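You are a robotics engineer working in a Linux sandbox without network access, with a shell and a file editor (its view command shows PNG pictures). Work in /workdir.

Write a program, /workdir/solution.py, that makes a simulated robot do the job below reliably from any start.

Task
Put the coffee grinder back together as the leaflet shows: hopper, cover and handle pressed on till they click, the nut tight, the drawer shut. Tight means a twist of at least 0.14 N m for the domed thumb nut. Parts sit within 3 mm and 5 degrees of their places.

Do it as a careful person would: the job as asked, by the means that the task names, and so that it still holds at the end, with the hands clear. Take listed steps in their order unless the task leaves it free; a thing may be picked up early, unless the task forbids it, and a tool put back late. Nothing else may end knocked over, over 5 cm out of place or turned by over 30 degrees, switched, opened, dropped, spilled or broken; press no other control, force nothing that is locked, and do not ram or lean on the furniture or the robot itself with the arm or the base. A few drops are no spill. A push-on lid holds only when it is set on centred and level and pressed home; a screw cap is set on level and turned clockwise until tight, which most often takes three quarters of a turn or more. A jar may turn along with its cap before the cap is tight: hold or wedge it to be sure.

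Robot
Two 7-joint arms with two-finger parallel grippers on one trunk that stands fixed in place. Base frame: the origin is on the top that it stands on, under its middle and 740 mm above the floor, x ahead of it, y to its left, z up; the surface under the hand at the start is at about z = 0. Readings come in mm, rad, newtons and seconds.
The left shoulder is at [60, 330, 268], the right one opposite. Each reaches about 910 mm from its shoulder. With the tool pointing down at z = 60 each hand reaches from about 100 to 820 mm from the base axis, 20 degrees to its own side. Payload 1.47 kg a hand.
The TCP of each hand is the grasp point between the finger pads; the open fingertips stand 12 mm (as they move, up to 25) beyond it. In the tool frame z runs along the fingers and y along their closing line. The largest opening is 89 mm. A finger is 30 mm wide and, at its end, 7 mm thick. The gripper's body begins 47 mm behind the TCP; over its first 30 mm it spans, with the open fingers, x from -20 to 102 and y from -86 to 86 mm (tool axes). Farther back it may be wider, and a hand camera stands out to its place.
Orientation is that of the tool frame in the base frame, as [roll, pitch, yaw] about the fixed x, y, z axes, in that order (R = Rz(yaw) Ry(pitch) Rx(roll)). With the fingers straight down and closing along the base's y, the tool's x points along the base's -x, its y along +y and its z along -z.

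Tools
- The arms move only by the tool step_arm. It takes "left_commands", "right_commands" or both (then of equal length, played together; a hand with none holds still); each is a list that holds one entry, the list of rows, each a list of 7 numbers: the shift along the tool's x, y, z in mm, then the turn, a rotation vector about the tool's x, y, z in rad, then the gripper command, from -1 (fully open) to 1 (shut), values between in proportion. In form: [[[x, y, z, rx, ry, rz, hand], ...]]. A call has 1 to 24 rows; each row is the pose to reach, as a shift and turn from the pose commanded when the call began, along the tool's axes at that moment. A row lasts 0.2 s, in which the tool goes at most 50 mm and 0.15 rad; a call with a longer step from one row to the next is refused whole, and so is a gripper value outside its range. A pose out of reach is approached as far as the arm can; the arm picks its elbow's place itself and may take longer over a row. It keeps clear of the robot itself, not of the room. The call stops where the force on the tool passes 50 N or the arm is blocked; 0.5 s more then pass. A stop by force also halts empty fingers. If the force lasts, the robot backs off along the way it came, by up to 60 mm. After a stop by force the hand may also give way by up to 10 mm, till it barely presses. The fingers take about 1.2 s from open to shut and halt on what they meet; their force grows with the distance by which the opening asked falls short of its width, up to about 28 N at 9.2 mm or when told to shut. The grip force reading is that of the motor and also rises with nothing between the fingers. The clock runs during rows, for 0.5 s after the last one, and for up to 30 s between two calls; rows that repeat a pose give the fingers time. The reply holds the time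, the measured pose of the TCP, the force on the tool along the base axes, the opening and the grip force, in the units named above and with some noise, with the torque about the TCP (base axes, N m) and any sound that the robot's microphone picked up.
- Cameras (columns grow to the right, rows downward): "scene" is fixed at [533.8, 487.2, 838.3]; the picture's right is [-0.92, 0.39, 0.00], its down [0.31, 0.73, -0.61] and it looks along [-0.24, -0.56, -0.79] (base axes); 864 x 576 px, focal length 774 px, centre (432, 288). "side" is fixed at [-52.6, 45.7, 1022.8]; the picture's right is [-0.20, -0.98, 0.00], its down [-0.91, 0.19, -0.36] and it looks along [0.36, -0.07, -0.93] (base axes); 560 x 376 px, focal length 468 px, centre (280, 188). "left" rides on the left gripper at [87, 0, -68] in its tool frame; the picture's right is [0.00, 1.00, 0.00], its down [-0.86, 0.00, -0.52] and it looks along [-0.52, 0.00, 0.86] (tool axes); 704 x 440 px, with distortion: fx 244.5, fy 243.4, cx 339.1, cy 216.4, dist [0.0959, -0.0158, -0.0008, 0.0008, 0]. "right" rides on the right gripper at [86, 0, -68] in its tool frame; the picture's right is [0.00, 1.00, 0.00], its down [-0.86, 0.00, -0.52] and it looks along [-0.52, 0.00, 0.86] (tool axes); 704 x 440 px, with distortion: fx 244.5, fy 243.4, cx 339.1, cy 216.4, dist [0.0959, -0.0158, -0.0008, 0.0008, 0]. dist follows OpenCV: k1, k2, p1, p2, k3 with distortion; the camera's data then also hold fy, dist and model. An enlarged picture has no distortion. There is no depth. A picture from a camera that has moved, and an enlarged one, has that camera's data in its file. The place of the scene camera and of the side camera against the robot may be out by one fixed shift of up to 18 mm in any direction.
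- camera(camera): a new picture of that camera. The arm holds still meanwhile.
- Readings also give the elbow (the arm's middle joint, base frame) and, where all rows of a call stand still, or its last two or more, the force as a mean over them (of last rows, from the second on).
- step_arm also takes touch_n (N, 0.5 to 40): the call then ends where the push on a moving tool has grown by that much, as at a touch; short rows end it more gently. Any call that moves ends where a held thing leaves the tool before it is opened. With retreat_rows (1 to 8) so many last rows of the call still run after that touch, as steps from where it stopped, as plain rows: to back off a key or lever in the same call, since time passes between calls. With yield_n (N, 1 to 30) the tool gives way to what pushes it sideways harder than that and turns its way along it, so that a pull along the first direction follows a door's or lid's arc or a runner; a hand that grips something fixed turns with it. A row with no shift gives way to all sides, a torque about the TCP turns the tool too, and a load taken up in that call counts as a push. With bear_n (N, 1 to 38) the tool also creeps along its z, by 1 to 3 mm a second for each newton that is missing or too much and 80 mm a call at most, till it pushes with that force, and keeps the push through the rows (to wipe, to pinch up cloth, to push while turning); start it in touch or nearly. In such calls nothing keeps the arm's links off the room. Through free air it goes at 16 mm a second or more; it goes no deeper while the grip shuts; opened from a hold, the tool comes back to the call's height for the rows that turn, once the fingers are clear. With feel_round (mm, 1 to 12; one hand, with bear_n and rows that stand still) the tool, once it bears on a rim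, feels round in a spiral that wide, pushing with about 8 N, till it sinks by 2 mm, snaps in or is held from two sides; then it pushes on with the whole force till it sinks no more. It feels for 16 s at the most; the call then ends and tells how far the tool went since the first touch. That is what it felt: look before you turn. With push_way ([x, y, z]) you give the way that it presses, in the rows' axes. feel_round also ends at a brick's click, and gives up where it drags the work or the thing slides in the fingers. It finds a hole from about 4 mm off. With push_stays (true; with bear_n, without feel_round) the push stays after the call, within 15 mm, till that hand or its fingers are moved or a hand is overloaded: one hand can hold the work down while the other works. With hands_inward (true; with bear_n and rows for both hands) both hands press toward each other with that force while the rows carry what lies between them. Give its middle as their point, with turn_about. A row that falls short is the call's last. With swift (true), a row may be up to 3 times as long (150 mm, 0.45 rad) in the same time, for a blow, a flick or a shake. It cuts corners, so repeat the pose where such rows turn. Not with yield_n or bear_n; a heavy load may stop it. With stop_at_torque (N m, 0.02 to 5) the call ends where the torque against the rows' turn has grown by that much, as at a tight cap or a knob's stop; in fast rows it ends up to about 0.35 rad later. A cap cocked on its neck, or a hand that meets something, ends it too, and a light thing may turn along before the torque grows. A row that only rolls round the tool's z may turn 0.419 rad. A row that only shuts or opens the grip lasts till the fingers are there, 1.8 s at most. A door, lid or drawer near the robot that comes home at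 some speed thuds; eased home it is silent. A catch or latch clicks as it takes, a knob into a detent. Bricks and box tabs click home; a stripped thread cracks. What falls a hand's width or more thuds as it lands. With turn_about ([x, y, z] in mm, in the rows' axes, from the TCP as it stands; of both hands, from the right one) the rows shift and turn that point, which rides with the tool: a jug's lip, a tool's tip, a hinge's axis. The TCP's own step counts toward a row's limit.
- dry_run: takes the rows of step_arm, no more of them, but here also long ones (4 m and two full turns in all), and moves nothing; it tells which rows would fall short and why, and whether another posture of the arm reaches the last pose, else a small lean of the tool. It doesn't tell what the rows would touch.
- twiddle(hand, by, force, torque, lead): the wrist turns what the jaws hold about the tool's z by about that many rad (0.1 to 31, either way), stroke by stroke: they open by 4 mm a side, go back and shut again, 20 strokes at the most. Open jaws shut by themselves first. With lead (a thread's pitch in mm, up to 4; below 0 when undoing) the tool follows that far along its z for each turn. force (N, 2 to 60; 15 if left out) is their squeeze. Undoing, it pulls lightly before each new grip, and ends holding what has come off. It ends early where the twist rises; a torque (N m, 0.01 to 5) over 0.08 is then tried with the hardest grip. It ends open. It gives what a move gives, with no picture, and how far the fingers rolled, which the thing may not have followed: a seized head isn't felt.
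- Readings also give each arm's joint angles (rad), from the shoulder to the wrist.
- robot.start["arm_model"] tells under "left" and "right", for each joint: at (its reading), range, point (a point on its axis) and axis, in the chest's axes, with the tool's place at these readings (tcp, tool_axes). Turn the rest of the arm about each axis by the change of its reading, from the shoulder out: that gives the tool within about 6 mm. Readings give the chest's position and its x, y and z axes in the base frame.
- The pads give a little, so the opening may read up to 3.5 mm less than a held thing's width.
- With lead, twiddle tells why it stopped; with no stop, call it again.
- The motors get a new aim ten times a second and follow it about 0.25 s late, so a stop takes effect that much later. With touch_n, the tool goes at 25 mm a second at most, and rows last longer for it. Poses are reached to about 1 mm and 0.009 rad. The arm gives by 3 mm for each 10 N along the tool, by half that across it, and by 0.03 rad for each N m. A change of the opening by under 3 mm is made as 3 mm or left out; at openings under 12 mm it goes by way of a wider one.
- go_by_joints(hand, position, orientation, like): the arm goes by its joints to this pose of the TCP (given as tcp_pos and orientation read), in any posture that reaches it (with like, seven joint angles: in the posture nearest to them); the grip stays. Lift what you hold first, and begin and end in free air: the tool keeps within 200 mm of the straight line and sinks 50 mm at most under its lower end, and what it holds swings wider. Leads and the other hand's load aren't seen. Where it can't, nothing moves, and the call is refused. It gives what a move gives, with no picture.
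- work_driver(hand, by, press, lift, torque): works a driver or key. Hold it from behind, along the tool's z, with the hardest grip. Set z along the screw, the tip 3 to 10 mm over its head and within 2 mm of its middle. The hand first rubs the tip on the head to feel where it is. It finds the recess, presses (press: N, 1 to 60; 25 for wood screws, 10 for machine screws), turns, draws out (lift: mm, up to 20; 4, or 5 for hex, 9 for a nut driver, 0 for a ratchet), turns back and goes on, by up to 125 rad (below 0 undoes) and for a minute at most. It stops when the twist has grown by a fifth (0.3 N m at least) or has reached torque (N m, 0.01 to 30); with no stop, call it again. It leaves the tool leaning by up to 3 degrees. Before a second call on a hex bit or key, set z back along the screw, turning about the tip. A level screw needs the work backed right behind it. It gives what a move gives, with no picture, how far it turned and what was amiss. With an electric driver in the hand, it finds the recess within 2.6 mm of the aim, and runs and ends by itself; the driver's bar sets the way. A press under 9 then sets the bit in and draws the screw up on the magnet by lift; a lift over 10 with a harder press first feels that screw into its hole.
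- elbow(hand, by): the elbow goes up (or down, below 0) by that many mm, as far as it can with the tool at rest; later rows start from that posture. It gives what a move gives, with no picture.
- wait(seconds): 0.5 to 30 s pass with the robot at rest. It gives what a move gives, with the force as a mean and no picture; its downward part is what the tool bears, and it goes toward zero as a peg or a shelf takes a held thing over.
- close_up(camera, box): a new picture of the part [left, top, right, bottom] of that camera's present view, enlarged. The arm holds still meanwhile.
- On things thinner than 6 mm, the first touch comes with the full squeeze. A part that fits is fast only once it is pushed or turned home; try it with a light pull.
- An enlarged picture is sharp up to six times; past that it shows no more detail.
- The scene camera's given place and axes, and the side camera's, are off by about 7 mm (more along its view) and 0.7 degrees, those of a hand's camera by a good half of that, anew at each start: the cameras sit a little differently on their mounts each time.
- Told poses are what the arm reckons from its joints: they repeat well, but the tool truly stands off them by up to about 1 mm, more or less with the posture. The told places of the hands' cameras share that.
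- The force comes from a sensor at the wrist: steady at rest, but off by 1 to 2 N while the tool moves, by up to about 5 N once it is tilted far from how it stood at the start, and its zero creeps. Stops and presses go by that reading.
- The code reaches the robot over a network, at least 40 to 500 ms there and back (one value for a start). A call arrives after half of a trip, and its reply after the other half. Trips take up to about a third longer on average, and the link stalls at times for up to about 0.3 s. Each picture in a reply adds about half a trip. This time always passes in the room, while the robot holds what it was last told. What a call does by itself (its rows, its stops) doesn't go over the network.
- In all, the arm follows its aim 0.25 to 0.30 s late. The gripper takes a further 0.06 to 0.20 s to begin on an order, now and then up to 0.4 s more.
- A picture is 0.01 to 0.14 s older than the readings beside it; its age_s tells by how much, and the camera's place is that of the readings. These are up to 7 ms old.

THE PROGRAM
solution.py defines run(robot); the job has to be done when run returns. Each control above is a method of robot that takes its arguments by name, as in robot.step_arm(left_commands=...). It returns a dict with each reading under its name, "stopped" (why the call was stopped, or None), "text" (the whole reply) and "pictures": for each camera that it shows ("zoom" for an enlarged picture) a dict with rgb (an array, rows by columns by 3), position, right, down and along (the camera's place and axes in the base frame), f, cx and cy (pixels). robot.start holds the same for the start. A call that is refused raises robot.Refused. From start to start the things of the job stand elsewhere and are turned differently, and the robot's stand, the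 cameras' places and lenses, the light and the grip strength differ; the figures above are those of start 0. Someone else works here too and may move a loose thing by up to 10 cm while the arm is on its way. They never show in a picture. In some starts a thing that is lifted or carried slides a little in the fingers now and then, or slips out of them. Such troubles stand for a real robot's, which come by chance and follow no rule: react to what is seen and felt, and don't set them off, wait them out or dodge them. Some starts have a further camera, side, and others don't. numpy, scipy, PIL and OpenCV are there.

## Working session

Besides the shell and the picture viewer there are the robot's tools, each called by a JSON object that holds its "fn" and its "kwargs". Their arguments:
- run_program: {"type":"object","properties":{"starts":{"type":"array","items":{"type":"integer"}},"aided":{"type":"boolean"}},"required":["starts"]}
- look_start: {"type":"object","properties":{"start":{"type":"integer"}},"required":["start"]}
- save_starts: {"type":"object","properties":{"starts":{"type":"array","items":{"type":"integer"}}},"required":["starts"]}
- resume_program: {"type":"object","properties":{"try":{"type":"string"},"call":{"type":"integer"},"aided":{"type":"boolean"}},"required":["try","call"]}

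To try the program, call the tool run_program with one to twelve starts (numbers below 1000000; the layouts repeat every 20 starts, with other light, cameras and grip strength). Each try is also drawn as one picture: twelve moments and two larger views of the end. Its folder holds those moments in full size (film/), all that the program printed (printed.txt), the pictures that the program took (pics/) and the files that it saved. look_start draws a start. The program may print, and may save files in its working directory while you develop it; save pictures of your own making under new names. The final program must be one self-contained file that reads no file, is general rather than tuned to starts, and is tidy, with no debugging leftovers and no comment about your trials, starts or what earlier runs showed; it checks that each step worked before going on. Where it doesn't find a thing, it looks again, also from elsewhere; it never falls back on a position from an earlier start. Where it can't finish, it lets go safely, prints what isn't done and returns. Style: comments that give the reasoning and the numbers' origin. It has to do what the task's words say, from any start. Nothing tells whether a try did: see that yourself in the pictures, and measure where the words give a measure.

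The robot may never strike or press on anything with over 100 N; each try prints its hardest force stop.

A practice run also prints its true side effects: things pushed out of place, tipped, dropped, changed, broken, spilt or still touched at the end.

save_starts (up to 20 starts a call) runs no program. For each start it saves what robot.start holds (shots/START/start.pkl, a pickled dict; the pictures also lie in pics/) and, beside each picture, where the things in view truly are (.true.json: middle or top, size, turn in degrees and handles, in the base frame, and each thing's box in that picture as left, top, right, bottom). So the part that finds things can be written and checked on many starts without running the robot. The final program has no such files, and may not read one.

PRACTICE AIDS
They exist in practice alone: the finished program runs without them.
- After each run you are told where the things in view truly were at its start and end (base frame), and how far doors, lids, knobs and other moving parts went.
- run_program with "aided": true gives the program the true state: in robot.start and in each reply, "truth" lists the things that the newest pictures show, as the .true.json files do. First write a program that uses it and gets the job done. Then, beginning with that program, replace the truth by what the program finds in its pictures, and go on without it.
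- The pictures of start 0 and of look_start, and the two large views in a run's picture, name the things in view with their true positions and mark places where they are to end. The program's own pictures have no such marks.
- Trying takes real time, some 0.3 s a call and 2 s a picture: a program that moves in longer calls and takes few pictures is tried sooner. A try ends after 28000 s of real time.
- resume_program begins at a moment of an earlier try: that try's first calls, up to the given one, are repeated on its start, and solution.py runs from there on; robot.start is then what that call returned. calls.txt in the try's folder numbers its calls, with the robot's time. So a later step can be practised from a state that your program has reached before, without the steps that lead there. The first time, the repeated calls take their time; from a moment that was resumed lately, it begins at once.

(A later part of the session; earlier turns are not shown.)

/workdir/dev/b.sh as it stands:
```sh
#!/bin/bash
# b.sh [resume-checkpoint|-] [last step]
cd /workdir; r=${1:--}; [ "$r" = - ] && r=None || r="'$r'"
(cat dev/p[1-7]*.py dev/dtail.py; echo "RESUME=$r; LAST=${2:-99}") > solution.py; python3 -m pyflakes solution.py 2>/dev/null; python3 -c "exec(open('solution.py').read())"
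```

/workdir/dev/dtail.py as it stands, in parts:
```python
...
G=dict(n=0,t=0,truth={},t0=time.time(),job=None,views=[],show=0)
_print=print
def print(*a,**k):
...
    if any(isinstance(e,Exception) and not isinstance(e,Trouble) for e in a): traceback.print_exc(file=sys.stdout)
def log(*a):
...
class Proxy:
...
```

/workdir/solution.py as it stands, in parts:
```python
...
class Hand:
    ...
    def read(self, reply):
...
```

{"fn": "run_program", "kwargs": {"starts": [66,41,56,53], "aided": true}}

```text
start 66: the program ran to its end; ended at 1945 s after 1031 calls; force stops 0; side effects: none; picture: runs/051_start66/film.png
truly, at the start (base frame, mm): grounds drawer middle [256.0, -319.0, 29.0], turned 98.0 degrees; burr ring middle [173.0, 72.0, 26.0], turned 12.0 degrees; burr spindle middle [425.0, -230.0, 86.0], turned -90.0 degrees; knurled collar middle [425.0, -300.0, 20.0], turned -90.0 degrees; fibre washer middle [365.0, -300.0, 20.0], turned -90.0 degrees; grinder crank middle [397.0, -364.0, 12.0], turned -169.0 degrees; bean hopper middle [425.0, 26.0, 32.0], turned 165.0 degrees; hopper cover middle [293.0, 65.0, 29.0], turned -90.0 degrees; domed thumb nut middle [370.0, -230.0, 20.0], turned -90.0 degrees; crank handle middle [236.0, 163.0, 17.0], turned 17.0 degrees; grinder housing middle [370.0, -105.0, 58.0], turned -90.0 degrees; coffee grinder work board middle [315.0, -105.0, 21.0], turned -90.0 degrees; coffee grinder leaflet middle [586.0, -257.0, 133.0], turned -91.0 degrees
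truly, at the end (base frame, mm): grounds drawer middle [354.0, -105.0, 39.0], turned -90.0 degrees; burr ring middle [372.0, -105.0, 99.0], turned 42.0 degrees; burr spindle middle [372.0, -105.0, 139.0], turned -106.0 degrees; knurled collar middle [371.0, -105.0, 182.0], turned -61.0 degrees; fibre washer middle [371.0, -105.0, 189.0], turned -121.0 degrees; grinder crank middle [372.0, -143.0, 202.0], turned -91.0 degrees; bean hopper middle [371.0, -105.0, 127.0], turned 105.0 degrees; hopper cover middle [371.0, -105.0, 160.0], turned -105.0 degrees; domed thumb nut middle [372.0, -106.0, 214.0], turned -176.0 degrees; crank handle middle [371.0, -182.0, 215.0], turned 16.0 degrees; grinder housing middle [371.0, -105.0, 58.0], turned -90.0 degrees; coffee grinder work board middle [315.0, -105.0, 21.0], turned -90.0 degrees
fit pick handle 0.55 e54 [237.2 162.6  17.1] y0.0 t0.0 moved [ 0.1 -0.2  0. ] 0.0deg TRUE [236.0, 163.0, 17.0] y17.0 t0
[946 1791s]  fit seen_in_hand handle 0.43 e29 [238.1 163.1  17.4] y0.0 t1.4 moved [0.5 0.8 0.2] 1.5deg TRUE [236.0, 164.0, 17.0] y17.0 t1
[947 1793s]  gap 28.8
[952 1802s]  fit seen_in_hand handle 0.51 e35 [ 374.3 -181.4  251.9] y-0.2 t1.9 moved [-0.5 -0.1  0.1] 0.9deg TRUE [373.0, -181.0, 252.0] y17.0 t1
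[952 1802s]  load [ 0. -0.  0.] y-0.0 t0.0 28.8 TRUE [373.0, -181.0, 252.0] y17.0 t1
[953 1803s]   force [ 374.6 -182.4  274.9] [ 0.3  0.4 -0.2]
[958 1813s]  fed handle [-0.1 -0.6  2.6]
[967 1829s]  fit look_closely handle 0.56 e154 [ 374.2 -181.5  215. ] y-0.1 t0.4 moved [ 0.2  0.9 -1.2] 0.4deg TRUE [373.0, -181.0, 216.0] y17.0 t1
[984 1861s]   pinch 47 47.2 [ 364.3 -175.7  211.8] [ 0. -0. -1.] [-1.9 -2.7 -2.5] 0.0
[987 1866s]   pinch 41 43.2 [ 364.2 -175.7  211.8] [-0.  0. -1.] [-2.1 -2.7 -2.5] 3.8
[990 1875s]   pinch 38 42.8 [ 364.2 -175.7  211.6] [-0.  0. -1.] [-2.  -2.7 -2.3] 10.9
[991 1882s] HEARD snap
[993 1885s]   pinch 0 42.0 [ 364.2 -175.7  211.5] [-0.  0. -1.] [-2.  -2.4 -3. ] 24.1
[1003 1903s]  fit look_closely handle 0.62 e182 [ 374.6 -181.7  214.3] y-0.1 t0.4 moved [ 0.3 -0.2 -0.7] 0.1deg TRUE [373.0, -182.0, 215.0] y17.0 t0
[1004 1903s]   peek housing [371.0, -105.0, 58.0] y-90.0 t0 | hopper [371.0, -105.0, 127.0] y105.0 t0 | cover [371.0, -105.0, 160.0] y-105.0 t0 | spindle [372.0, -105.0, 139.0] y-104.0 t0 | crank [372.0, -143.0, 202.0] y-89.0 t0 | nut [372.0, -106.0, 214.0] y-174.0 t0 | handle [373.0, -182.0, 215.0] y17.0 t0
[1024 1938s]  fit look_closely handle 0.58 e160 [ 372.5 -181.9  214. ] y-90.2 t0.5 moved [ 0.6 -0.6 -0.4] 0.5deg TRUE [371.0, -182.0, 215.0] y16.0 t1
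[1025 1938s]   peek housing [371.0, -105.0, 58.0] y-90.0 t0 | hopper [371.0, -105.0, 127.0] y105.0 t0 | cover [371.0, -105.0, 160.0] y-105.0 t0 | spindle [372.0, -105.0, 139.0] y-106.0 t1 | crank [372.0, -143.0, 202.0] y-91.0 t1 | nut [372.0, -106.0, 214.0] y-176.0 t1 | handle [371.0, -182.0, 215.0] y16.0 t1
[1026 1940s] CHECKPOINT 10 real 2734 cpu 205
[1026 1940s] ===== last check
[1027 1940s]   peek housing [371.0, -105.0, 58.0] y-90.0 t0 | hopper [371.0, -105.0, 127.0] y105.0 t0 | cover [371.0, -105.0, 160.0] y-105.0 t0 | spindle [372.0, -105.0, 139.0] y-106.0 t1 | crank [372.0, -143.0, 202.0] y-91.0 t1 | nut [372.0, -106.0, 214.0] y-176.0 t1 | handle [371.0, -182.0, 215.0] y16.0 t1
[1030 1945s] CHECKPOINT 11 real 2740 cpu 205
[1030 1945s] FINISHED

start 41: the program ran to its end; ended at 1797 s after 1017 calls; force stops 0; side effects: none; picture: runs/051_start41/film.png
truly, at the start (base frame, mm): grounds drawer middle [208.0, -316.0, 29.0], turned 177.0 degrees; burr ring middle [230.0, 183.0, 16.0], turned -176.0 degrees; burr spindle middle [425.0, -230.0, 86.0], turned -90.0 degrees; knurled collar middle [425.0, -300.0, 20.0], turned -90.0 degrees; fibre washer middle [365.0, -300.0, 20.0], turned -90.0 degrees; grinder crank middle [350.0, -332.0, 24.0], turned 124.0 degrees; bean hopper middle [202.0, -128.0, 32.0], turned -155.0 degrees; hopper cover middle [293.0, 65.0, 29.0], turned -90.0 degrees; domed thumb nut middle [432.0, -389.0, 10.0], turned 73.0 degrees; crank handle middle [175.0, 7.0, 27.0], turned 109.0 degrees; grinder housing middle [370.0, -105.0, 58.0], turned -90.0 degrees; coffee grinder work board middle [315.0, -105.0, 21.0], turned -90.0 degrees; coffee grinder leaflet middle [588.0, -262.0, 133.0], turned -91.0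 degrees
truly, at the end (base frame, mm): grounds drawer middle [354.0, -104.0, 39.0], turned -90.0 degrees; burr ring middle [371.0, -105.0, 99.0], turned -176.0 degrees; burr spindle middle [371.0, -105.0, 139.0], turned -105.0 degrees; knurled collar middle [371.0, -105.0, 182.0], turned -56.0 degrees; fibre washer middle [372.0, -105.0, 189.0], turned -32.0 degrees; grinder crank middle [371.0, -143.0, 202.0], turned -90.0 degrees; bean hopper middle [371.0, -105.0, 127.0], turned -82.0 degrees; hopper cover middle [371.0, -105.0, 160.0], turned -105.0 degrees; domed thumb nut middle [371.0, -106.0, 214.0], turned 52.0 degrees; crank handle middle [371.0, -182.0, 215.0], turned 92.0 degrees; grinder housing middle [371.0, -105.0, 58.0], turned -90.0 degrees; coffee grinder work board middle [315.0, -105.0, 21.0], turned -90.0 degrees; blue hand towel middle [158.0, -537.0, 585.0], its own corners [[285.0, -536.0, 433.0], [48.0, -529.0, 444.0], [23.0, -540.0, 456.0], [293.0, -547.0, 461.0]], 6% lying open
.5 -0.1  0. ] 0.0deg TRUE [175.0, 7.0, 27.0] y109.0 t0
[931 1652s]  fit seen_in_hand handle 0.60 e46 [174.    7.7  27.4] y0.0 t0.7 moved [0.  0.2 0.4] 0.8deg TRUE [175.0, 7.0, 27.0] y109.0 t0
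[932 1653s]  gap 28.9
[936 1658s]  fit seen_in_hand handle 0.62 e48 [ 372.  -180.9  252.8] y-14.9 t1.1 moved [-0.8 -0.3 -0.2] 0.4deg TRUE [373.0, -182.0, 253.0] y94.0 t0
[936 1658s]  load [0. 0. 0.] y0.0 t0.0 28.9 TRUE [373.0, -182.0, 253.0] y94.0 t0
[937 1660s]   force [ 372.  -181.3  273.1] [ 0.4 -0.9 -0.7]
[939 1666s]  fed handle [0.2 0.3 2.2]
[948 1680s]  fit look_closely handle 0.51 e140 [ 372.1 -181.1  215.2] y-15.4 t0.4 moved [-0.1 -0.1 -0.6] 0.4deg TRUE [372.0, -182.0, 216.0] y94.0 t1
[950 1686s]  random route left 5
[967 1716s]   pinch 47 47.3 [ 363.1 -176.8  211.2] [ 0.01  0.   -1.  ] [-0.8 -1.  -1.1] 0.1
[970 1721s]   pinch 41 43.2 [ 363.1 -176.7  211.1] [ 0.  0. -1.] [-1.  -0.7 -1.4] 4.2
[973 1730s]   pinch 38 42.8 [ 363.1 -176.7  211. ] [ 0.  0. -1.] [-0.9 -0.8 -1.2] 11.3
[974 1737s] HEARD snap
[976 1739s]   pinch 0 42.2 [ 363.  -176.6  210.8] [ 0.    0.01 -1.  ] [-1.1 -0.1 -1.7] 24.5
[979 1743s]  random route left 4
[989 1756s]  fit look_closely handle 0.64 e188 [ 372.2 -181.5  214.4] y-15.4 t0.7 moved [ 0.1 -0.4 -0.8] 0.7deg TRUE [373.0, -182.0, 215.0] y94.0 t1
[990 1756s]   peek housing [371.0, -105.0, 58.0] y-90.0 t0 | hopper [371.0, -105.0, 127.0] y-82.0 t0 | cover [371.0, -105.0, 160.0] y-105.0 t0 | spindle [371.0, -105.0, 139.0] y-104.0 t1 | crank [372.0, -143.0, 202.0] y-89.0 t1 | nut [371.0, -106.0, 214.0] y53.0 t1 | handle [373.0, -182.0, 215.0] y94.0 t1
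[1010 1792s]  fit look_closely handle 0.50 e133 [ 370.3 -181.6  213.9] y-90.0 t0.5 moved [-0.1 -1.1 -0.4] 0.5deg TRUE [371.0, -182.0, 215.0] y92.0 t1
[1011 1792s]   peek housing [371.0, -105.0, 58.0] y-90.0 t0 | hopper [371.0, -105.0, 127.0] y-82.0 t0 | cover [371.0, -105.0, 160.0] y-105.0 t0 | spindle [371.0, -105.0, 139.0] y-105.0 t1 | crank [371.0, -143.0, 202.0] y-90.0 t1 | nut [371.0, -106.0, 214.0] y52.0 t1 | handle [371.0, -182.0, 215.0] y92.0 t1
[1012 1793s] CHECKPOINT 10 real 2529 cpu 172
[1012 1793s] ===== last check
[1013 1793s]   peek housing [371.0, -105.0, 58.0] y-90.0 t0 | hopper [371.0, -105.0, 127.0] y-82.0 t0 | cover [371.0, -105.0, 160.0] y-105.0 t0 | spindle [371.0, -105.0, 139.0] y-105.0 t1 | crank [371.0, -143.0, 202.0] y-90.0 t1 | nut [371.0, -106.0, 214.0] y52.0 t1 | handle [371.0, -182.0, 215.0] y92.0 t1
[1016 1797s] CHECKPOINT 11 real 2534 cpu 172
[1016 1797s] FINISHED

start 56: the program ran to its end; ended at 1720 s after 946 calls; force stops 0; side effects: none; picture: runs/051_start56/film.png
truly, at the start (base frame, mm): grounds drawer middle [226.0, -227.0, 29.0], turned 98.0 degrees; burr ring middle [203.0, -74.0, 22.0], turned 66.0 degrees; burr spindle middle [475.0, -230.0, 86.0], turned -90.0 degrees; knurled collar middle [475.0, -300.0, 20.0], turned -90.0 degrees; fibre washer middle [415.0, -300.0, 20.0], turned -90.0 degrees; grinder crank middle [373.0, -260.0, 30.0], turned -90.0 degrees; bean hopper middle [473.0, 113.0, 32.0], turned -157.0 degrees; domed thumb nut middle [403.0, -366.0, 10.0], turned 34.0 degrees; crank handle middle [310.0, -104.0, 27.0], turned 101.0 degrees; grinder housing middle [420.0, -105.0, 58.0], turned -90.0 degrees; coffee grinder work board middle [365.0, -105.0, 21.0], turned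 -90.0 degrees; coffee grinder leaflet middle [630.0, -270.0, 133.0], turned -90.0 degrees; blue hand towel middle [208.0, -537.0, 585.0], its own corners [[335.0, -536.0, 433.0], [98.0, -529.0, 444.0], [73.0, -540.0, 456.0], [343.0, -547.0, 461.0]], 6% lying open
truly, at the end (base frame, mm): grounds drawer middle [404.0, -105.0, 39.0], turned -90.0 degrees; burr spindle middle [421.0, -105.0, 139.0], turned -105.0 degrees; knurled collar middle [421.0, -105.0, 182.0], turned -68.0 degrees; fibre washer middle [421.0, -105.0, 189.0], turned -85.0 degrees; grinder crank middle [421.0, -143.0, 202.0], turned -90.0 degrees; bean hopper middle [421.0, -105.0, 127.0], turned -156.0 degrees; hopper cover middle [421.0, -105.0, 160.0], turned 165.0 degrees; domed thumb nut middle [420.0, -106.0, 214.0], turned -179.0 degrees; crank handle middle [421.0, -182.0, 215.0], turned 145.0 degrees; grinder housing middle [421.0, -105.0, 58.0], turned -90.0 degrees; blue hand towel middle [208.0, -537.0, 585.0], its own corners [[335.0, -536.0, 433.0], [98.0, -529.0, 444.0], [73.0, -540.0, 456.0], [343.0, -547.0, 461.0]], 6% lying open; coffee grinder work board middle [365.0, -105.0, 21.0], turned -90.0 degrees
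 0. ] 0.0deg TRUE [300.0, 37.0, 27.0] y-169.0 t0
[858 1548s]  fit seen_in_hand handle 0.54 e40 [298.7  37.2  27.5] y90.1 t0.9 moved [-0.2  0.3  0.1] 1.0deg TRUE [300.0, 37.0, 27.0] y-169.0 t0
[859 1550s]  gap 28.7
[863 1555s]  fit seen_in_hand handle 0.62 e47 [ 417.9 -181.8  253.7] y45.2 t1.0 moved [-0.4 -0.1 -0.3] 0.2deg TRUE [419.0, -182.0, 254.0] y143.0 t0
[863 1555s]  load [0. 0. 0.] y0.0 t0.0 28.4 TRUE [419.0, -182.0, 254.0] y143.0 t0
[864 1557s]   force [ 418.4 -181.7  274.7] [-1.2  1.7 -0.6]
[869 1567s]  fed handle [-0.4 -0.5  1.7]
[879 1584s]  fit look_closely handle 0.50 e139 [ 418.1 -182.3  215.5] y45.2 t0.5 moved [-0.3 -0.4 -0.8] 0.8deg TRUE [419.0, -182.0, 216.0] y143.0 t1
[881 1591s]  random route left 6
[896 1619s]   pinch 47 46.7 [ 408.5 -180.3  212.2] [-0.  0. -1.] [-0.9 -0.5  0.5] 0.0
[899 1624s]   pinch 41 42.9 [ 408.5 -180.3  212.1] [-0.  0. -1.] [-1.  -0.4  0. ] 4.6
[902 1633s]   pinch 38 42.9 [ 408.5 -180.3  211.9] [-0.  0. -1.] [-1.  -0.4  0.2] 10.8
[903 1640s] HEARD snap
[905 1642s]   pinch 0 42.0 [ 408.4 -180.1  211.3] [-0.01 -0.   -1.  ] [-0.6 -0.3  0.2] 23.5
[908 1647s]  random route left 5
[918 1677s]  fit look_closely handle 0.58 e169 [ 418.4 -181.8  214.6] y45.2 t0.1 moved [ 0.3  0.5 -0.9] 0.4deg TRUE [419.0, -182.0, 215.0] y144.0 t1
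[919 1677s]   peek housing [421.0, -105.0, 58.0] y-90.0 t0 | hopper [421.0, -105.0, 127.0] y-156.0 t0 | cover [421.0, -105.0, 160.0] y165.0 t0 | spindle [421.0, -105.0, 139.0] y-106.0 t1 | crank [420.0, -143.0, 202.0] y-91.0 t1 | nut [420.0, -106.0, 214.0] y179.0 t1 | handle [419.0, -182.0, 215.0] y144.0 t1
[940 1714s]  fit look_closely handle 0.51 e142 [ 420.1 -182.2  214.4] y-90.3 t0.2 moved [ 0.2 -1.2  0. ] 0.2deg TRUE [421.0, -182.0, 215.0] y145.0 t1
[941 1714s]   peek housing [421.0, -105.0, 58.0] y-90.0 t0 | hopper [421.0, -105.0, 127.0] y-156.0 t0 | cover [421.0, -105.0, 160.0] y165.0 t0 | spindle [421.0, -105.0, 139.0] y-105.0 t1 | crank [421.0, -143.0, 202.0] y-90.0 t1 | nut [420.0, -106.0, 214.0] y-179.0 t1 | handle [421.0, -182.0, 215.0] y145.0 t1
[942 1716s] CHECKPOINT 10 real 2507 cpu 173
[942 1716s] ===== last check
[943 1716s]   peek housing [421.0, -105.0, 58.0] y-90.0 t0 | hopper [421.0, -105.0, 127.0] y-156.0 t0 | cover [421.0, -105.0, 160.0] y165.0 t0 | spindle [421.0, -105.0, 139.0] y-105.0 t1 | crank [421.0, -143.0, 202.0] y-90.0 t1 | nut [420.0, -106.0, 214.0] y-179.0 t1 | handle [421.0, -182.0, 215.0] y145.0 t1
[946 1720s] CHECKPOINT 11 real 2512 cpu 173
[946 1720s] FINISHED

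start 53: the program ran to its end; ended at 1733 s after 945 calls; force stops 0; side effects: none; picture: runs/051_start53/film.png
truly, at the start (base frame, mm): grounds drawer middle [200.0, -278.0, 29.0], turned -34.0 degrees; burr ring middle [249.0, 189.0, 16.0], turned 4.0 degrees; burr spindle middle [425.0, -230.0, 86.0], turned -90.0 degrees; knurled collar middle [425.0, -300.0, 20.0], turned -90.0 degrees; fibre washer middle [365.0, -300.0, 20.0], turned -90.0 degrees; grinder crank middle [323.0, -260.0, 30.0], turned -90.0 degrees; bean hopper middle [413.0, 118.0, 32.0], turned 113.0 degrees; hopper cover middle [181.0, -48.0, 29.0], turned -116.0 degrees; domed thumb nut middle [370.0, -230.0, 20.0], turned -90.0 degrees; crank handle middle [186.0, 160.0, 17.0], turned -74.0 degrees; grinder housing middle [370.0, -105.0, 58.0], turned -90.0 degrees; coffee grinder work board middle [315.0, -105.0, 21.0], turned -90.0 degrees; coffee grinder leaflet middle [584.0, -269.0, 133.0], turned -92.0 degrees
truly, at the end (base frame, mm): grounds drawer middle [353.0, -105.0, 39.0], turned -90.0 degrees; burr ring middle [371.0, -105.0, 99.0], turned 3.0 degrees; burr spindle middle [371.0, -106.0, 139.0], turned -106.0 degrees; knurled collar middle [370.0, -105.0, 182.0], turned -60.0 degrees; fibre washer middle [370.0, -106.0, 189.0], turned -81.0 degrees; grinder crank middle [370.0, -143.0, 202.0], turned -91.0 degrees; bean hopper middle [371.0, -105.0, 127.0], turned 55.0 degrees; hopper cover middle [371.0, -105.0, 160.0], turned -131.0 degrees; domed thumb nut middle [370.0, -106.0, 214.0], turned 60.0 degrees; crank handle middle [369.0, -182.0, 215.0], turned -17.0 degrees; grinder housing middle [371.0, -105.0, 58.0], turned -90.0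 degrees; coffee grinder work board middle [315.0, -105.0, 21.0], turned -90.0 degrees
d [-0.1 -0.5  0. ] 0.0deg TRUE [186.0, 160.0, 17.0] y-74.0 t0
[855 1579s]  fit seen_in_hand handle 0.50 e16 [185.3 160.2  17.2] y-0.0 t2.6 moved [-0.3  0.4 -0.4] 2.9deg TRUE [186.0, 160.0, 17.0] y-75.0 t0
[856 1581s]  gap 27.9
[861 1587s]  fit seen_in_hand handle 0.54 e37 [ 371.3 -181.   253. ] y59.9 t2.1 moved [0.  0.8 0.1] 1.0deg TRUE [371.0, -182.0, 252.0] y-15.0 t1
[861 1587s]  load [ 0. -0.  0.] y-0.0 t0.0 27.9 TRUE [371.0, -182.0, 252.0] y-15.0 t1
[862 1588s]   force [ 374.1 -181.6  277.9] [ 0.3 -0.7  0.5]
[867 1598s]  fed handle [ 0.5 -0.4  2.6]
[876 1612s]  fit look_closely handle 0.58 e162 [ 371.6 -181.2  215.6] y60.3 t0.3 moved [-0.5  0.4 -1.1] 0.7deg TRUE [372.0, -182.0, 216.0] y-15.0 t1
[878 1617s]  random route left 4
[894 1647s]   pinch 47 46.8 [ 361.8 -176.1  211.1] [ 0.  0. -1.] [-1.1 -0.1 -1.8] 0.0
[897 1652s]   pinch 41 43.1 [ 361.8 -176.1  211.3] [ 0.  0. -1.] [-1.  -0.1 -0.4] 5.3
[900 1661s]   pinch 38 42.8 [ 361.8 -176.1  211.5] [ 0. -0. -1.] [-1.2  0.4 -0.8] 11.3
[901 1668s] HEARD snap
[903 1670s]   pinch 0 41.9 [ 361.8 -176.   211.5] [ 0.  0. -1.] [-1.1  0.5 -1.6] 23.8
[906 1675s]  random route left 4
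[916 1692s]  fit look_closely handle 0.60 e174 [ 371.7 -181.5  214.6] y60.3 t0.3 moved [ 0.2 -0.3 -1. ] 0.3deg TRUE [372.0, -182.0, 215.0] y-15.0 t1
[917 1692s]   peek housing [371.0, -105.0, 58.0] y-90.0 t0 | hopper [371.0, -105.0, 127.0] y55.0 t0 | cover [371.0, -105.0, 160.0] y-131.0 t0 | spindle [370.0, -105.0, 139.0] y-104.0 t1 | crank [371.0, -143.0, 202.0] y-89.0 t1 | nut [370.0, -106.0, 214.0] y62.0 t1 | handle [372.0, -182.0, 215.0] y-15.0 t1
[937 1726s]  fit look_closely handle 0.53 e146 [ 368.4 -181.7  214.1] y-90.0 t0.4 moved [-1.1 -0.9 -0.3] 0.4deg TRUE [369.0, -182.0, 215.0] y-17.0 t1
[938 1726s]   peek housing [371.0, -105.0, 58.0] y-90.0 t0 | hopper [371.0, -105.0, 127.0] y55.0 t0 | cover [371.0, -105.0, 160.0] y-131.0 t0 | spindle [371.0, -106.0, 139.0] y-106.0 t1 | crank [370.0, -143.0, 202.0] y-91.0 t1 | nut [370.0, -106.0, 214.0] y60.0 t1 | handle [369.0, -182.0, 215.0] y-17.0 t1
[939 1728s] CHECKPOINT 10 real 2514 cpu 164
[939 1728s] ===== last check
[940 1728s]   peek housing [371.0, -105.0, 58.0] y-90.0 t0 | hopper [371.0, -105.0, 127.0] y55.0 t0 | cover [371.0, -105.0, 160.0] y-131.0 t0 | spindle [371.0, -106.0, 139.0] y-106.0 t1 | crank [370.0, -143.0, 202.0] y-91.0 t1 | nut [370.0, -106.0, 214.0] y60.0 t1 | handle [369.0, -182.0, 215.0] y-17.0 t1
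[943 1733s] CHECKPOINT 11 real 2519 cpu 165
[943 1733s] FINISHED
```

```bash
cd /workdir; for s in 66 41 56 53; do echo == $s; grep -n "Trying\|STOP\|REFUSED\|While\|put_down" runs/051_start$s/printed.txt | grep -v " fit " | cut -c1-170; done
python3 - <<'EOF'
p='dev/dtail.py'; s=open(p).read()
s=s.replace('''    _print(*a,**k)
    if any(isinstance(e,Exception) and not isinstance(e,Trouble) for e in a): traceback.print_exc(file=sys.stdout)
def log(*a): print(f"[{G['n']} {G['t']:.0f}s]",*a,flush=True)''','''    _print(f"[{G['n']}]",*a,**k); log(*a)
    if any(isinstance(e,Exception) and not isinstance(e,Trouble) for e in a): traceback.print_exc(file=sys.stdout)
def log(*a):
    with open('log.txt','a') as f: _print(f"[{G['n']} {G['t']:.0f}s]",*a,file=f)
    if a and a[0] in('NOT DONE','FINISHED','TOO SLOW'): _print(*a)''')
open(p,'w').write(s)
EOF
dev/b.sh -; grep -n "log.txt" solution.py
```

```text
== 66
4:Trying again: there is no free way for the arm
8:Trying again: there is no free way for the arm
109:Trying again: the cover is no longer where it was
197:[688 1220s] put_down [251.8  72.6  10. ] y-90.0 t0.0
235:[810 1417s] REFUSED go_by_joints it found no way there; nothing moved
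250:[893 1701s] STOP twiddle it turns too hard, or the strokes slip, at about 0.19 N m
253:[896 1715s] STOP twiddle the twist at the wrist rose to the torque asked for
== 41
35:[101 190s] put_down [109.5 156.1   0. ] y60.0 t0.0
37:Trying again: the hopper is no longer in the fingers
61:[200 342s] put_down [109.5 156.1   0. ] y60.0 t0.0
71:[239 400s] put_down [ 199.3 -186.6   10. ] y-30.0 t0.0
74:[253 420s] REFUSED go_by_joints it found no way there; nothing moved
256:[875 1565s] STOP twiddle the twist at the wrist rose to the torque asked for
259:[881 1582s] STOP twiddle the twist at the wrist rose to the torque asked for
== 56
32:[98 188s] put_down [299.2  35.7  10. ] y90.0 t0.0
43:[136 245s] STOP step_arm stopped in row 5 (left hand): the held thing left the tool; the commanded pose is now the measured one
44:Trying again: it slipped out of the fingers
234:[801 1460s] STOP twiddle the twist at the wrist rose to the torque asked for
237:[807 1476s] STOP twiddle the twist at the wrist rose to the torque asked for
== 53
32:[111 207s] put_down [269.6  55.9  10. ] y0.0 t0.0
42:[142 260s] put_down [ 199.4 -186.7   10. ] y-30.0 t0.0
45:[154 283s] REFUSED go_by_joints it found no way there; nothing moved
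46:[156 285s] REFUSED go_by_joints it found no way there; nothing moved
230:[802 1494s] STOP twiddle the twist at the wrist rose to the torque asked for
233:[805 1507s] STOP twiddle the twist at the wrist rose to the torque asked for
2243:    with open('log.txt','a') as f: _print(f"[{G['n']} {G['t']:.0f}s]",*a,file=f)
```

{"fn": "run_program", "kwargs": {"starts": [43,45,48,50,54,55], "aided": true}}

```text
start 43: the program ran to its end; ended at 1667 s after 889 calls; force stops 0; side effects: none; picture: runs/052_start43/film.png
truly, at the start (base frame, mm): grounds drawer middle [241.0, -197.0, 29.0], turned -175.0 degrees; burr ring middle [326.0, 165.0, 26.0], turned 12.0 degrees; burr spindle middle [475.0, -180.0, 86.0], turned -90.0 degrees; knurled collar middle [475.0, -250.0, 20.0], turned -90.0 degrees; fibre washer middle [415.0, -250.0, 20.0], turned -90.0 degrees; grinder crank middle [393.0, -208.0, 27.0], turned -38.0 degrees; bean hopper middle [233.0, 74.0, 32.0], turned 90.0 degrees; hopper cover middle [276.0, -43.0, 29.0], turned -88.0 degrees; domed thumb nut middle [426.0, -339.0, 10.0], turned 94.0 degrees; crank handle middle [360.0, 230.0, 17.0], turned -49.0 degrees; grinder housing middle [420.0, -55.0, 58.0], turned -90.0 degrees; coffee grinder work board middle [365.0, -55.0, 21.0], turned -90.0 degrees; coffee grinder leaflet middle [630.0, -220.0, 133.0], turned -90.0 degrees
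truly, at the end (base frame, mm): grounds drawer middle [404.0, -55.0, 39.0], turned -90.0 degrees; burr ring middle [421.0, -55.0, 99.0], turned -3.0 degrees; burr spindle middle [421.0, -55.0, 139.0], turned -103.0 degrees; knurled collar middle [421.0, -55.0, 182.0], turned -59.0 degrees; fibre washer middle [421.0, -55.0, 189.0], turned -119.0 degrees; grinder crank middle [422.0, -93.0, 202.0], turned -88.0 degrees; bean hopper middle [421.0, -55.0, 127.0], turned 107.0 degrees; hopper cover middle [421.0, -55.0, 160.0], turned -72.0 degrees; domed thumb nut middle [421.0, -56.0, 214.0], turned -100.0 degrees; crank handle middle [424.0, -132.0, 215.0], turned -35.0 degrees; grinder housing middle [421.0, -55.0, 58.0], turned -90.0 degrees; coffee grinder work board middle [365.0, -55.0, 21.0], turned -90.0 degrees
FINISHED

start 45: the program ran to its end; ended at 1643 s after 923 calls; force stops 0; side effects: none; picture: runs/052_start45/film.png
truly, at the start (base frame, mm): grounds drawer middle [229.0, -83.0, 29.0], turned 94.0 degrees; burr ring middle [307.0, 210.0, 16.0], turned -54.0 degrees; burr spindle middle [475.0, -180.0, 86.0], turned -90.0 degrees; knurled collar middle [475.0, -250.0, 20.0], turned -90.0 degrees; fibre washer middle [415.0, -250.0, 20.0], turned -90.0 degrees; grinder crank middle [373.0, -245.0, 30.0], turned 43.0 degrees; bean hopper middle [486.0, 88.0, 32.0], turned 23.0 degrees; hopper cover middle [280.0, 81.0, 29.0], turned -180.0 degrees; domed thumb nut middle [429.0, -333.0, 10.0], turned -153.0 degrees; crank handle middle [424.0, 217.0, 17.0], turned 49.0 degrees; grinder housing middle [420.0, -55.0, 58.0], turned -90.0 degrees; coffee grinder work board middle [365.0, -55.0, 21.0], turned -90.0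 degrees; blue hand towel middle [208.0, -487.0, 585.0], its own corners [[335.0, -486.0, 433.0], [98.0, -479.0, 444.0], [73.0, -490.0, 456.0], [343.0, -497.0, 461.0]], 6% lying open; coffee grinder leaflet middle [635.0, -218.0, 133.0], turned -91.0 degrees
truly, at the end (base frame, mm): grounds drawer middle [404.0, -56.0, 39.0], turned -90.0 degrees; burr ring middle [421.0, -56.0, 99.0], turned -53.0 degrees; burr spindle middle [421.0, -56.0, 139.0], turned -105.0 degrees; knurled collar middle [421.0, -56.0, 182.0], turned -47.0 degrees; fibre washer middle [422.0, -56.0, 189.0], turned -109.0 degrees; grinder crank middle [422.0, -94.0, 202.0], turned -90.0 degrees; bean hopper middle [421.0, -56.0, 127.0], turned -39.0 degrees; hopper cover middle [421.0, -56.0, 160.0], turned -150.0 degrees; domed thumb nut middle [421.0, -57.0, 214.0], turned -58.0 degrees; crank handle middle [422.0, -133.0, 215.0], turned 49.0 degrees; blue hand towel middle [208.0, -487.0, 585.0], its own corners [[335.0, -486.0, 433.0], [98.0, -479.0, 444.0], [73.0, -490.0, 456.0], [343.0, -497.0, 461.0]], 6% lying open; grinder housing middle [421.0, -56.0, 58.0], turned -90.0 degrees; coffee grinder work board middle [365.0, -55.0, 21.0], turned -90.0 degrees
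[157] Trying again: the fingers missed the ring
FINISHED

start 48: the program ran to its end; ended at 2137 s after 1126 calls; force stops 0; side effects: none; picture: runs/052_start48/film.png
truly, at the start (base frame, mm): grounds drawer middle [209.0, -241.0, 28.0], turned 88.0 degrees; burr ring middle [296.0, 13.0, 26.0], turned 159.0 degrees; burr spindle middle [475.0, -180.0, 86.0], turned -90.0 degrees; knurled collar middle [475.0, -250.0, 20.0], turned -90.0 degrees; fibre washer middle [415.0, -250.0, 20.0], turned -90.0 degrees; grinder crank middle [385.0, -347.0, 12.0], turned -109.0 degrees; bean hopper middle [510.0, 114.0, 32.0], turned 116.0 degrees; hopper cover middle [301.0, 238.0, 19.0], turned -165.0 degrees; domed thumb nut middle [401.0, -164.0, 20.0], turned 89.0 degrees; crank handle middle [241.0, -103.0, 27.0], turned 163.0 degrees; grinder housing middle [420.0, -55.0, 58.0], turned -90.0 degrees; coffee grinder work board middle [365.0, -55.0, 21.0], turned -90.0 degrees; coffee grinder leaflet middle [632.0, -204.0, 133.0], turned -89.0 degrees
truly, at the end (base frame, mm): grounds drawer middle [404.0, -56.0, 39.0], turned -90.0 degrees; burr ring middle [421.0, -55.0, 99.0], turned -66.0 degrees; burr spindle middle [421.0, -56.0, 139.0], turned -104.0 degrees; knurled collar middle [421.0, -56.0, 182.0], turned -47.0 degrees; fibre washer middle [422.0, -56.0, 189.0], turned -146.0 degrees; grinder crank middle [422.0, -93.0, 202.0], turned -89.0 degrees; bean hopper middle [421.0, -56.0, 127.0], turned 56.0 degrees; hopper cover middle [421.0, -56.0, 160.0], turned 166.0 degrees; domed thumb nut middle [422.0, -57.0, 214.0], turned -37.0 degrees; crank handle middle [423.0, -133.0, 215.0], turned 159.0 degrees; grinder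 housing middle [421.0, -56.0, 58.0], turned -90.0 degrees; coffee grinder work board middle [365.0, -55.0, 21.0], turned -90.0 degrees
[170] Trying again: the fingers missed the drawer
[203] Trying again: it slipped out of the fingers
[245] Trying again: it slipped out of the fingers
FINISHED

start 50: the program ran to its end; ended at 1821 s after 1103 calls; force stops 0; side effects: none; picture: runs/052_start50/film.png
truly, at the start (base frame, mm): grounds drawer middle [279.0, -308.0, 27.0], turned 50.0 degrees; burr ring middle [217.0, -71.0, 26.0], turned 1.0 degrees; burr spindle middle [475.0, -180.0, 86.0], turned -90.0 degrees; knurled collar middle [475.0, -250.0, 20.0], turned -90.0 degrees; fibre washer middle [415.0, -250.0, 20.0], turned -90.0 degrees; grinder crank middle [394.0, -149.0, 22.0], turned 10.0 degrees; bean hopper middle [522.0, 113.0, 30.0], turned -130.0 degrees; hopper cover middle [274.0, 47.0, 29.0], turned 81.0 degrees; domed thumb nut middle [439.0, -303.0, 10.0], turned 36.0 degrees; crank handle middle [327.0, 225.0, 17.0], turned 42.0 degrees; blue hand towel middle [208.0, -487.0, 585.0], its own corners [[335.0, -486.0, 433.0], [98.0, -479.0, 444.0], [73.0, -490.0, 456.0], [343.0, -497.0, 461.0]], 6% lying open; grinder housing middle [420.0, -55.0, 58.0], turned -90.0 degrees; coffee grinder work board middle [365.0, -55.0, 21.0], turned -90.0 degrees; coffee grinder leaflet middle [628.0, -218.0, 133.0], turned -90.0 degrees
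truly, at the end (base frame, mm): grounds drawer middle [404.0, -54.0, 39.0], turned -90.0 degrees; burr ring middle [422.0, -55.0, 99.0], turned 16.0 degrees; burr spindle middle [421.0, -55.0, 139.0], turned -90.0 degrees; knurled collar middle [421.0, -55.0, 182.0], turned -46.0 degrees; fibre washer middle [421.0, -55.0, 189.0], turned 73.0 degrees; grinder crank middle [421.0, -93.0, 201.0], turned -90.0 degrees; bean hopper middle [421.0, -55.0, 127.0], turned -177.0 degrees; hopper cover middle [421.0, -55.0, 160.0], turned 125.0 degrees; domed thumb nut middle [439.0, -303.0, 10.0], turned 36.0 degrees; crank handle middle [327.0, 225.0, 17.0], turned 42.0 degrees; blue hand towel middle [208.0, -487.0, 585.0], its own corners [[335.0, -486.0, 433.0], [98.0, -479.0, 444.0], [73.0, -490.0, 456.0], [343.0, -497.0, 461.0]], 6% lying open
[603] Trying again: it slipped out of the fingers
[777] Trying again: there is no way to move the nut to a free place
[841] Trying again: there is no way to move the nut to a free place
[905] Trying again: there is no way to move the nut to a free place
[969] Trying again: there is no way to move the nut to a free place
[1035] Trying again: there is no way to move the nut to a free place
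[1098] Trying again: there is no way to move the nut to a free place
NOT DONE nut

start 54: the program ran to its end; ended at 2017 s after 974 calls; force stops 0; side effects: none; picture: runs/052_start54/film.png
truly, at the start (base frame, mm): grounds drawer middle [265.0, -170.0, 29.0], turned -36.0 degrees; burr ring middle [233.0, 165.0, 26.0], turned 30.0 degrees; burr spindle middle [475.0, -180.0, 86.0], turned -90.0 degrees; knurled collar middle [475.0, -250.0, 20.0], turned -90.0 degrees; fibre washer middle [415.0, -250.0, 20.0], turned -90.0 degrees; grinder crank middle [373.0, -210.0, 30.0], turned -90.0 degrees; bean hopper middle [495.0, 211.0, 26.0], turned 55.0 degrees; hopper cover middle [294.0, 54.0, 29.0], turned 172.0 degrees; domed thumb nut middle [388.0, -330.0, 10.0], turned -139.0 degrees; crank handle middle [281.0, -55.0, 27.0], turned 31.0 degrees; grinder housing middle [420.0, -55.0, 58.0], turned -90.0 degrees; coffee grinder work board middle [365.0, -55.0, 21.0], turned -90.0 degrees; coffee grinder leaflet middle [630.0, -223.0, 133.0], turned -89.0 degrees
truly, at the end (base frame, mm): grounds drawer middle [404.0, -54.0, 39.0], turned -90.0 degrees; burr ring middle [422.0, -54.0, 99.0], turned 47.0 degrees; burr spindle middle [421.0, -55.0, 139.0], turned -105.0 degrees; knurled collar middle [421.0, -55.0, 182.0], turned -47.0 degrees; fibre washer middle [422.0, -55.0, 189.0], turned -123.0 degrees; grinder crank middle [422.0, -92.0, 202.0], turned -90.0 degrees; bean hopper middle [421.0, -55.0, 127.0], turned 71.0 degrees; hopper cover middle [421.0, -55.0, 160.0], turned -158.0 degrees; domed thumb nut middle [422.0, -56.0, 214.0], turned 115.0 degrees; crank handle middle [422.0, -132.0, 215.0], turned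 31.0 degrees; grinder housing middle [421.0, -55.0, 58.0], turned -90.0 degrees; coffee grinder work board middle [365.0, -55.0, 21.0], turned -90.0 degrees
[189] Trying again: the ring is no longer where it was
[714] Trying again: it slipped out of the fingers
FINISHED

start 55: the program ran to its end; ended at 1768 s after 968 calls; force stops 0; side effects: none; picture: runs/052_start55/film.png
truly, at the start (base frame, mm): grounds drawer middle [253.0, -246.0, 29.0], turned 107.0 degrees; burr ring middle [298.0, -11.0, 26.0], turned 0.0 degrees; burr spindle middle [475.0, -180.0, 86.0], turned -90.0 degrees; knurled collar middle [475.0, -250.0, 20.0], turned -90.0 degrees; fibre washer middle [415.0, -250.0, 20.0], turned -90.0 degrees; grinder crank middle [390.0, -203.0, 26.0], turned -113.0 degrees; bean hopper middle [464.0, 174.0, 32.0], turned 26.0 degrees; hopper cover middle [343.0, 115.0, 29.0], turned -90.0 degrees; domed thumb nut middle [477.0, -312.0, 10.0], turned -23.0 degrees; crank handle middle [278.0, 203.0, 17.0], turned 34.0 degrees; blue hand towel middle [208.0, -487.0, 585.0], its own corners [[335.0, -486.0, 433.0], [98.0, -479.0, 444.0], [73.0, -490.0, 456.0], [343.0, -497.0, 461.0]], 6% lying open; grinder housing middle [420.0, -55.0, 58.0], turned -90.0 degrees; coffee grinder leaflet middle [630.0, -220.0, 133.0], turned -90.0 degrees; coffee grinder work board middle [365.0, -55.0, 21.0], turned -90.0 degrees
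truly, at the end (base frame, mm): grounds drawer middle [404.0, -56.0, 39.0], turned -90.0 degrees; burr ring middle [421.0, -56.0, 99.0], turned 105.0 degrees; burr spindle middle [421.0, -56.0, 139.0], turned -105.0 degrees; knurled collar middle [421.0, -56.0, 182.0], turned -45.0 degrees; fibre washer middle [421.0, -56.0, 189.0], turned -135.0 degrees; grinder crank middle [421.0, -94.0, 202.0], turned -90.0 degrees; bean hopper middle [421.0, -56.0, 127.0], turned 4.0 degrees; hopper cover middle [421.0, -56.0, 160.0], turned -105.0 degrees; domed thumb nut middle [421.0, -57.0, 214.0], turned 169.0 degrees; crank handle middle [421.0, -133.0, 215.0], turned 35.0 degrees; blue hand towel middle [208.0, -487.0, 585.0], its own corners [[335.0, -486.0, 433.0], [98.0, -479.0, 444.0], [73.0, -490.0, 456.0], [343.0, -497.0, 461.0]], 6% lying open; grinder housing middle [421.0, -56.0, 58.0], turned -90.0 degrees; coffee grinder work board middle [365.0, -55.0, 21.0], turned -90.0 degrees
[295] Trying again: it slipped out of the fingers
FINISHED
```

```bash
cd /workdir; tail -12 runs/052_start43/log.txt | cut -c1-260; echo; grep -n "===== nut" runs/052_start50/log.txt; awk '/===== nut/{f=1} f' runs/052_start50/log.txt | head -30 | cut -c1-220; ls runs/052_start50 | grep -v "show_" | head -30; ls runs/052_start50 | grep nut.jpg | head
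```

```text
[851 1609s] HEARD snap
[853 1611s]   pinch 38 42.0 [ 413.8 -133.1  211.1] [ 0.  0. -1.] [-0.2  0.  -2. ] 8.2
[856 1616s]  random route left 2
[863 1625s]  fit look_closely handle 0.65 e190 [ 424.6 -130.5  214.6] y14.8 t0.6 moved [-0.5  0.2 -0.6] 0.7deg TRUE [424.0, -132.0, 215.0] y-34.0 t1
[864 1625s]   peek housing [421.0, -55.0, 58.0] y-90.0 t0 | hopper [421.0, -55.0, 127.0] y107.0 t0 | cover [421.0, -55.0, 160.0] y-72.0 t0 | spindle [421.0, -55.0, 139.0] y-103.0 t1 | crank [423.0, -93.0, 202.0] y-88.0 t1 | nut [421.0, -56.0, 214.0] y-100.0 t1
[884 1662s]  fit look_closely handle 0.53 e146 [ 424.2 -131.   213.9] y-89.1 t0.4 moved [ 1.3 -1.2 -0.5] 0.4deg TRUE [424.0, -132.0, 215.0] y-35.0 t1
[885 1662s]   peek housing [421.0, -55.0, 58.0] y-90.0 t0 | hopper [421.0, -55.0, 127.0] y107.0 t0 | cover [421.0, -55.0, 160.0] y-72.0 t0 | spindle [421.0, -55.0, 139.0] y-103.0 t1 | crank [422.0, -93.0, 202.0] y-88.0 t1 | nut [421.0, -56.0, 214.0] y-100.0 t1
[886 1664s] CHECKPOINT 10 real 2262 cpu 180
[886 1664s] ===== last check
[887 1664s]   peek housing [421.0, -55.0, 58.0] y-90.0 t0 | hopper [421.0, -55.0, 127.0] y107.0 t0 | cover [421.0, -55.0, 160.0] y-72.0 t0 | spindle [421.0, -55.0, 139.0] y-103.0 t1 | crank [422.0, -93.0, 202.0] y-88.0 t1 | nut [421.0, -56.0, 214.0] y-100.0 t1
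[889 1667s] CHECKPOINT 11 real 2265 cpu 180
[889 1667s] FINISHED

228:[726 1175s] ===== nut
[726 1175s] ===== nut
[734 1186s]  fit look_closely nut 0.20 e33 [ 438.5 -301.6    8.3] y-0.0 t0.6 moved [-0.4  0.6  1.6] 0.8deg TRUE [439.0, -303.0, 10.0] y36.0 t0
[734 1186s]  matches nut True (0.25 e16 [ 438. -302.    8.] t1) (0.10 e0 [ 438. -302.    9.] t104) (0.08 e-1 [ 432. -320.    2.] t92)
[734 1186s]  fit look_closely nut 0.20 e33 [ 438.5 -301.6    8.3] y0.0 t0.6 moved [-0.   0.1 -0. ] 0.3deg TRUE [439.0, -303.0, 10.0] y36.0 t0
[734 1186s]  fit look_closely nut 0.07 e-9 [ 438.2 -302.2    8.5] y43.2 t104.0 moved [-0.  -0.2 -0.1] 2.4deg TRUE [439.0, -303.0, 10.0] y36.0 t0
[734 1186s]  fit look_closely nut 0.25 e48 [ 438.5 -301.6    8.4] y0.0 t0.8 moved [0.1 0.  0.1] 0.3deg TRUE [439.0, -303.0, 10.0] y36.0 t0
[734 1186s]  fit levelled nut 0.24 e45 [ 438.4 -301.5    9.5] y0.0 t0.0 moved [-0.1  0.1  0. ] 0.0deg TRUE [439.0, -303.0, 10.0] y36.0 t0
[742 1199s]  fit see_housing housing 0.39 e170 [420.4 -54.2  57.5] y0.0 t0.0 moved [0.  0.4 0. ] 0.0deg TRUE [421.0, -55.0, 58.0] y-90.0 t0
[748 1206s]  fit see_spindle spindle 0.43 e24 [420.3 -54.8 138.9] y-85.5 t0.4 moved [-0.1 -0.6 -0.3] 3.5deg TRUE [421.0, -55.0, 139.0] y-90.0 t1
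[748 1206s] spindle tip [-0.29 -1.04  0.  ] [420.4 -54.2  62.7] y-55.4 t0.4 TRUE [421.0, -55.0, 139.0] y-90.0 t1
[765 1237s]  fit calibrate housing 0.34 e344 [421.6 -54.3  57.5] y0.2 t0.0 moved [ 1.2 -0.1  0. ] 0.1deg TRUE [421.0, -55.0, 58.0] y-90.0 t0
[765 1237s]  fit calibrate housing 0.34 e342 [421.6 -54.3  57.5] y0.2 t0.0 moved [-0. -0. -0.] 0.0deg TRUE [421.0, -55.0, 58.0] y-90.0 t0
[765 1237s]  fit calibrate housing 0.35 e346 [421.6 -54.3  57.5] y0.2 t0.0 moved [-0. -0.  0.] 0.0deg TRUE [421.0, -55.0, 58.0] y-90.0 t0
[765 1237s] mount [5.  2.  5.1] y-0.3 t0.3
[777 1258s]  fit look_closely nut 0.24 e44 [ 440.  -302.6    8.6] y0.0 t0.6 moved [ 1.6 -1.1 -0.9] 0.6deg TRUE [439.0, -303.0, 10.0] y36.0 t0
[777 1258s]  matches nut True (0.24 e15 [ 440. -303.    8.] t4) (0.14 e4 [ 438. -304.   13.] t85) (0.14 e4 [ 440. -304.    9.] t94)
[777 1258s]  fit look_closely nut 0.23 e42 [ 440.1 -302.7    8.5] y-0.0 t1.1 moved [-0.3  0.4  0.4] 2.7deg TRUE [439.0, -303.0, 10.0] y36.0 t0
[777 1258s]  fit look_closely nut 0.10 e-0 [ 437.8 -304.3   12.7] y93.2 t84.4 moved [ 0.1  0.  -0.4] 0.3deg TRUE [439.0, -303.0, 10.0] y36.0 t0
[777 1258s]  fit look_closely nut 0.29 e59 [ 439.9 -302.6    9. ] y0.0 t0.7 moved [-0.1  0.   0.3] 0.4deg TRUE [439.0, -303.0, 10.0] y36.0 t0
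[777 1258s]  fit levelled nut 0.28 e58 [ 439.8 -302.6    9.5] y0.0 t0.0 moved [-0.1  0.   0. ] 0.0deg TRUE [439.0, -303.0, 10.0] y36.0 t0
[777 1258s] Trying again: there is no way to move the nut to a free place
[782 1268s]   peek housing [421.0, -55.0, 58.0] y-90.0 t0 | hopper [421.0, -55.0, 127.0] y-177.0 t0 | cover [421.0, -55.0, 160.0] y125.0 t0 | spindle [421.0, -55.0, 139.0] y-90.0 t1 | crank [421.0, -93.0, 201.0] y-90.0 t
[793 1285s]  fit look_closely nut 0.22 e40 [ 438.4 -301.8    8. ] y0.0 t0.4 moved [-1.4  0.7 -1.5] 0.4deg TRUE [439.0, -303.0, 10.0] y36.0 t0
[793 1285s]  matches nut True (0.29 e20 [ 438. -302.    8.] t0) (0.11 e1 [ 437. -303.    6.] t90) (0.07 e-4 [ 438. -306.   14.] t94)
[793 1285s]  fit look_closely nut 0.22 e38 [ 438.4 -301.9    7.9] y-0.0 t0.2 moved [-0.1  0.  -0.1] 0.5deg TRUE [439.0, -303.0, 10.0] y36.0 t0
[793 1285s]  fit look_closely nut 0.08 e-5 [ 437.5 -303.6    6. ] y-13.5 t90.0 moved [ 0.1 -0.1 -0.1] 0.6deg TRUE [439.0, -303.0, 10.0] y36.0 t0
[793 1285s]  fit look_closely nut 0.26 e52 [ 438.4 -301.8    8.1] y0.0 t0.0 moved [ 0.  -0.   0.1] 0.4deg TRUE [439.0, -303.0, 10.0] y36.0 t0
[793 1285s]  fit levelled nut 0.26 e52 [ 438.4 -301.6    9.5] y0.0 t0.0 moved [-0.   0.2  0. ] 0.0deg TRUE [439.0, -303.0, 10.0] y36.0 t0
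[803 1303s]  fit see_housing housing 0.34 e149 [420.9 -54.2  57.3] y0.1 t0.0 moved [ 0.5  0.  -0.2] 0.0deg TRUE [421.0, -55.0, 58.0] y-90.0 t0
[809 1312s]  fit see_spindle spindle 0.38 e18 [420.4 -54.9 139.2] y-57.2 t0.3 moved [-0.5 -0.7  0. ] 1.9deg TRUE [421.0, -55.0, 139.0] y-90.0 t1
calls.txt
ck_0.pkl
ck_1.pkl
ck_2.pkl
ck_3.pkl
ck_4.pkl
ck_5.pkl
ck_6.pkl
ck_7.pkl
ck_8.pkl
film
film.png
log.txt
pics
printed.txt
solution.py
survey_0069.pkl
show_0734_092_nut.jpg
show_0734_093_nut.jpg
show_0734_094_nut.jpg
show_0734_095_nut.jpg
show_0777_099_nut.jpg
show_0777_100_nut.jpg
show_0777_101_nut.jpg
show_0777_102_nut.jpg
show_0793_103_nut.jpg
show_0793_104_nut.jpg
```

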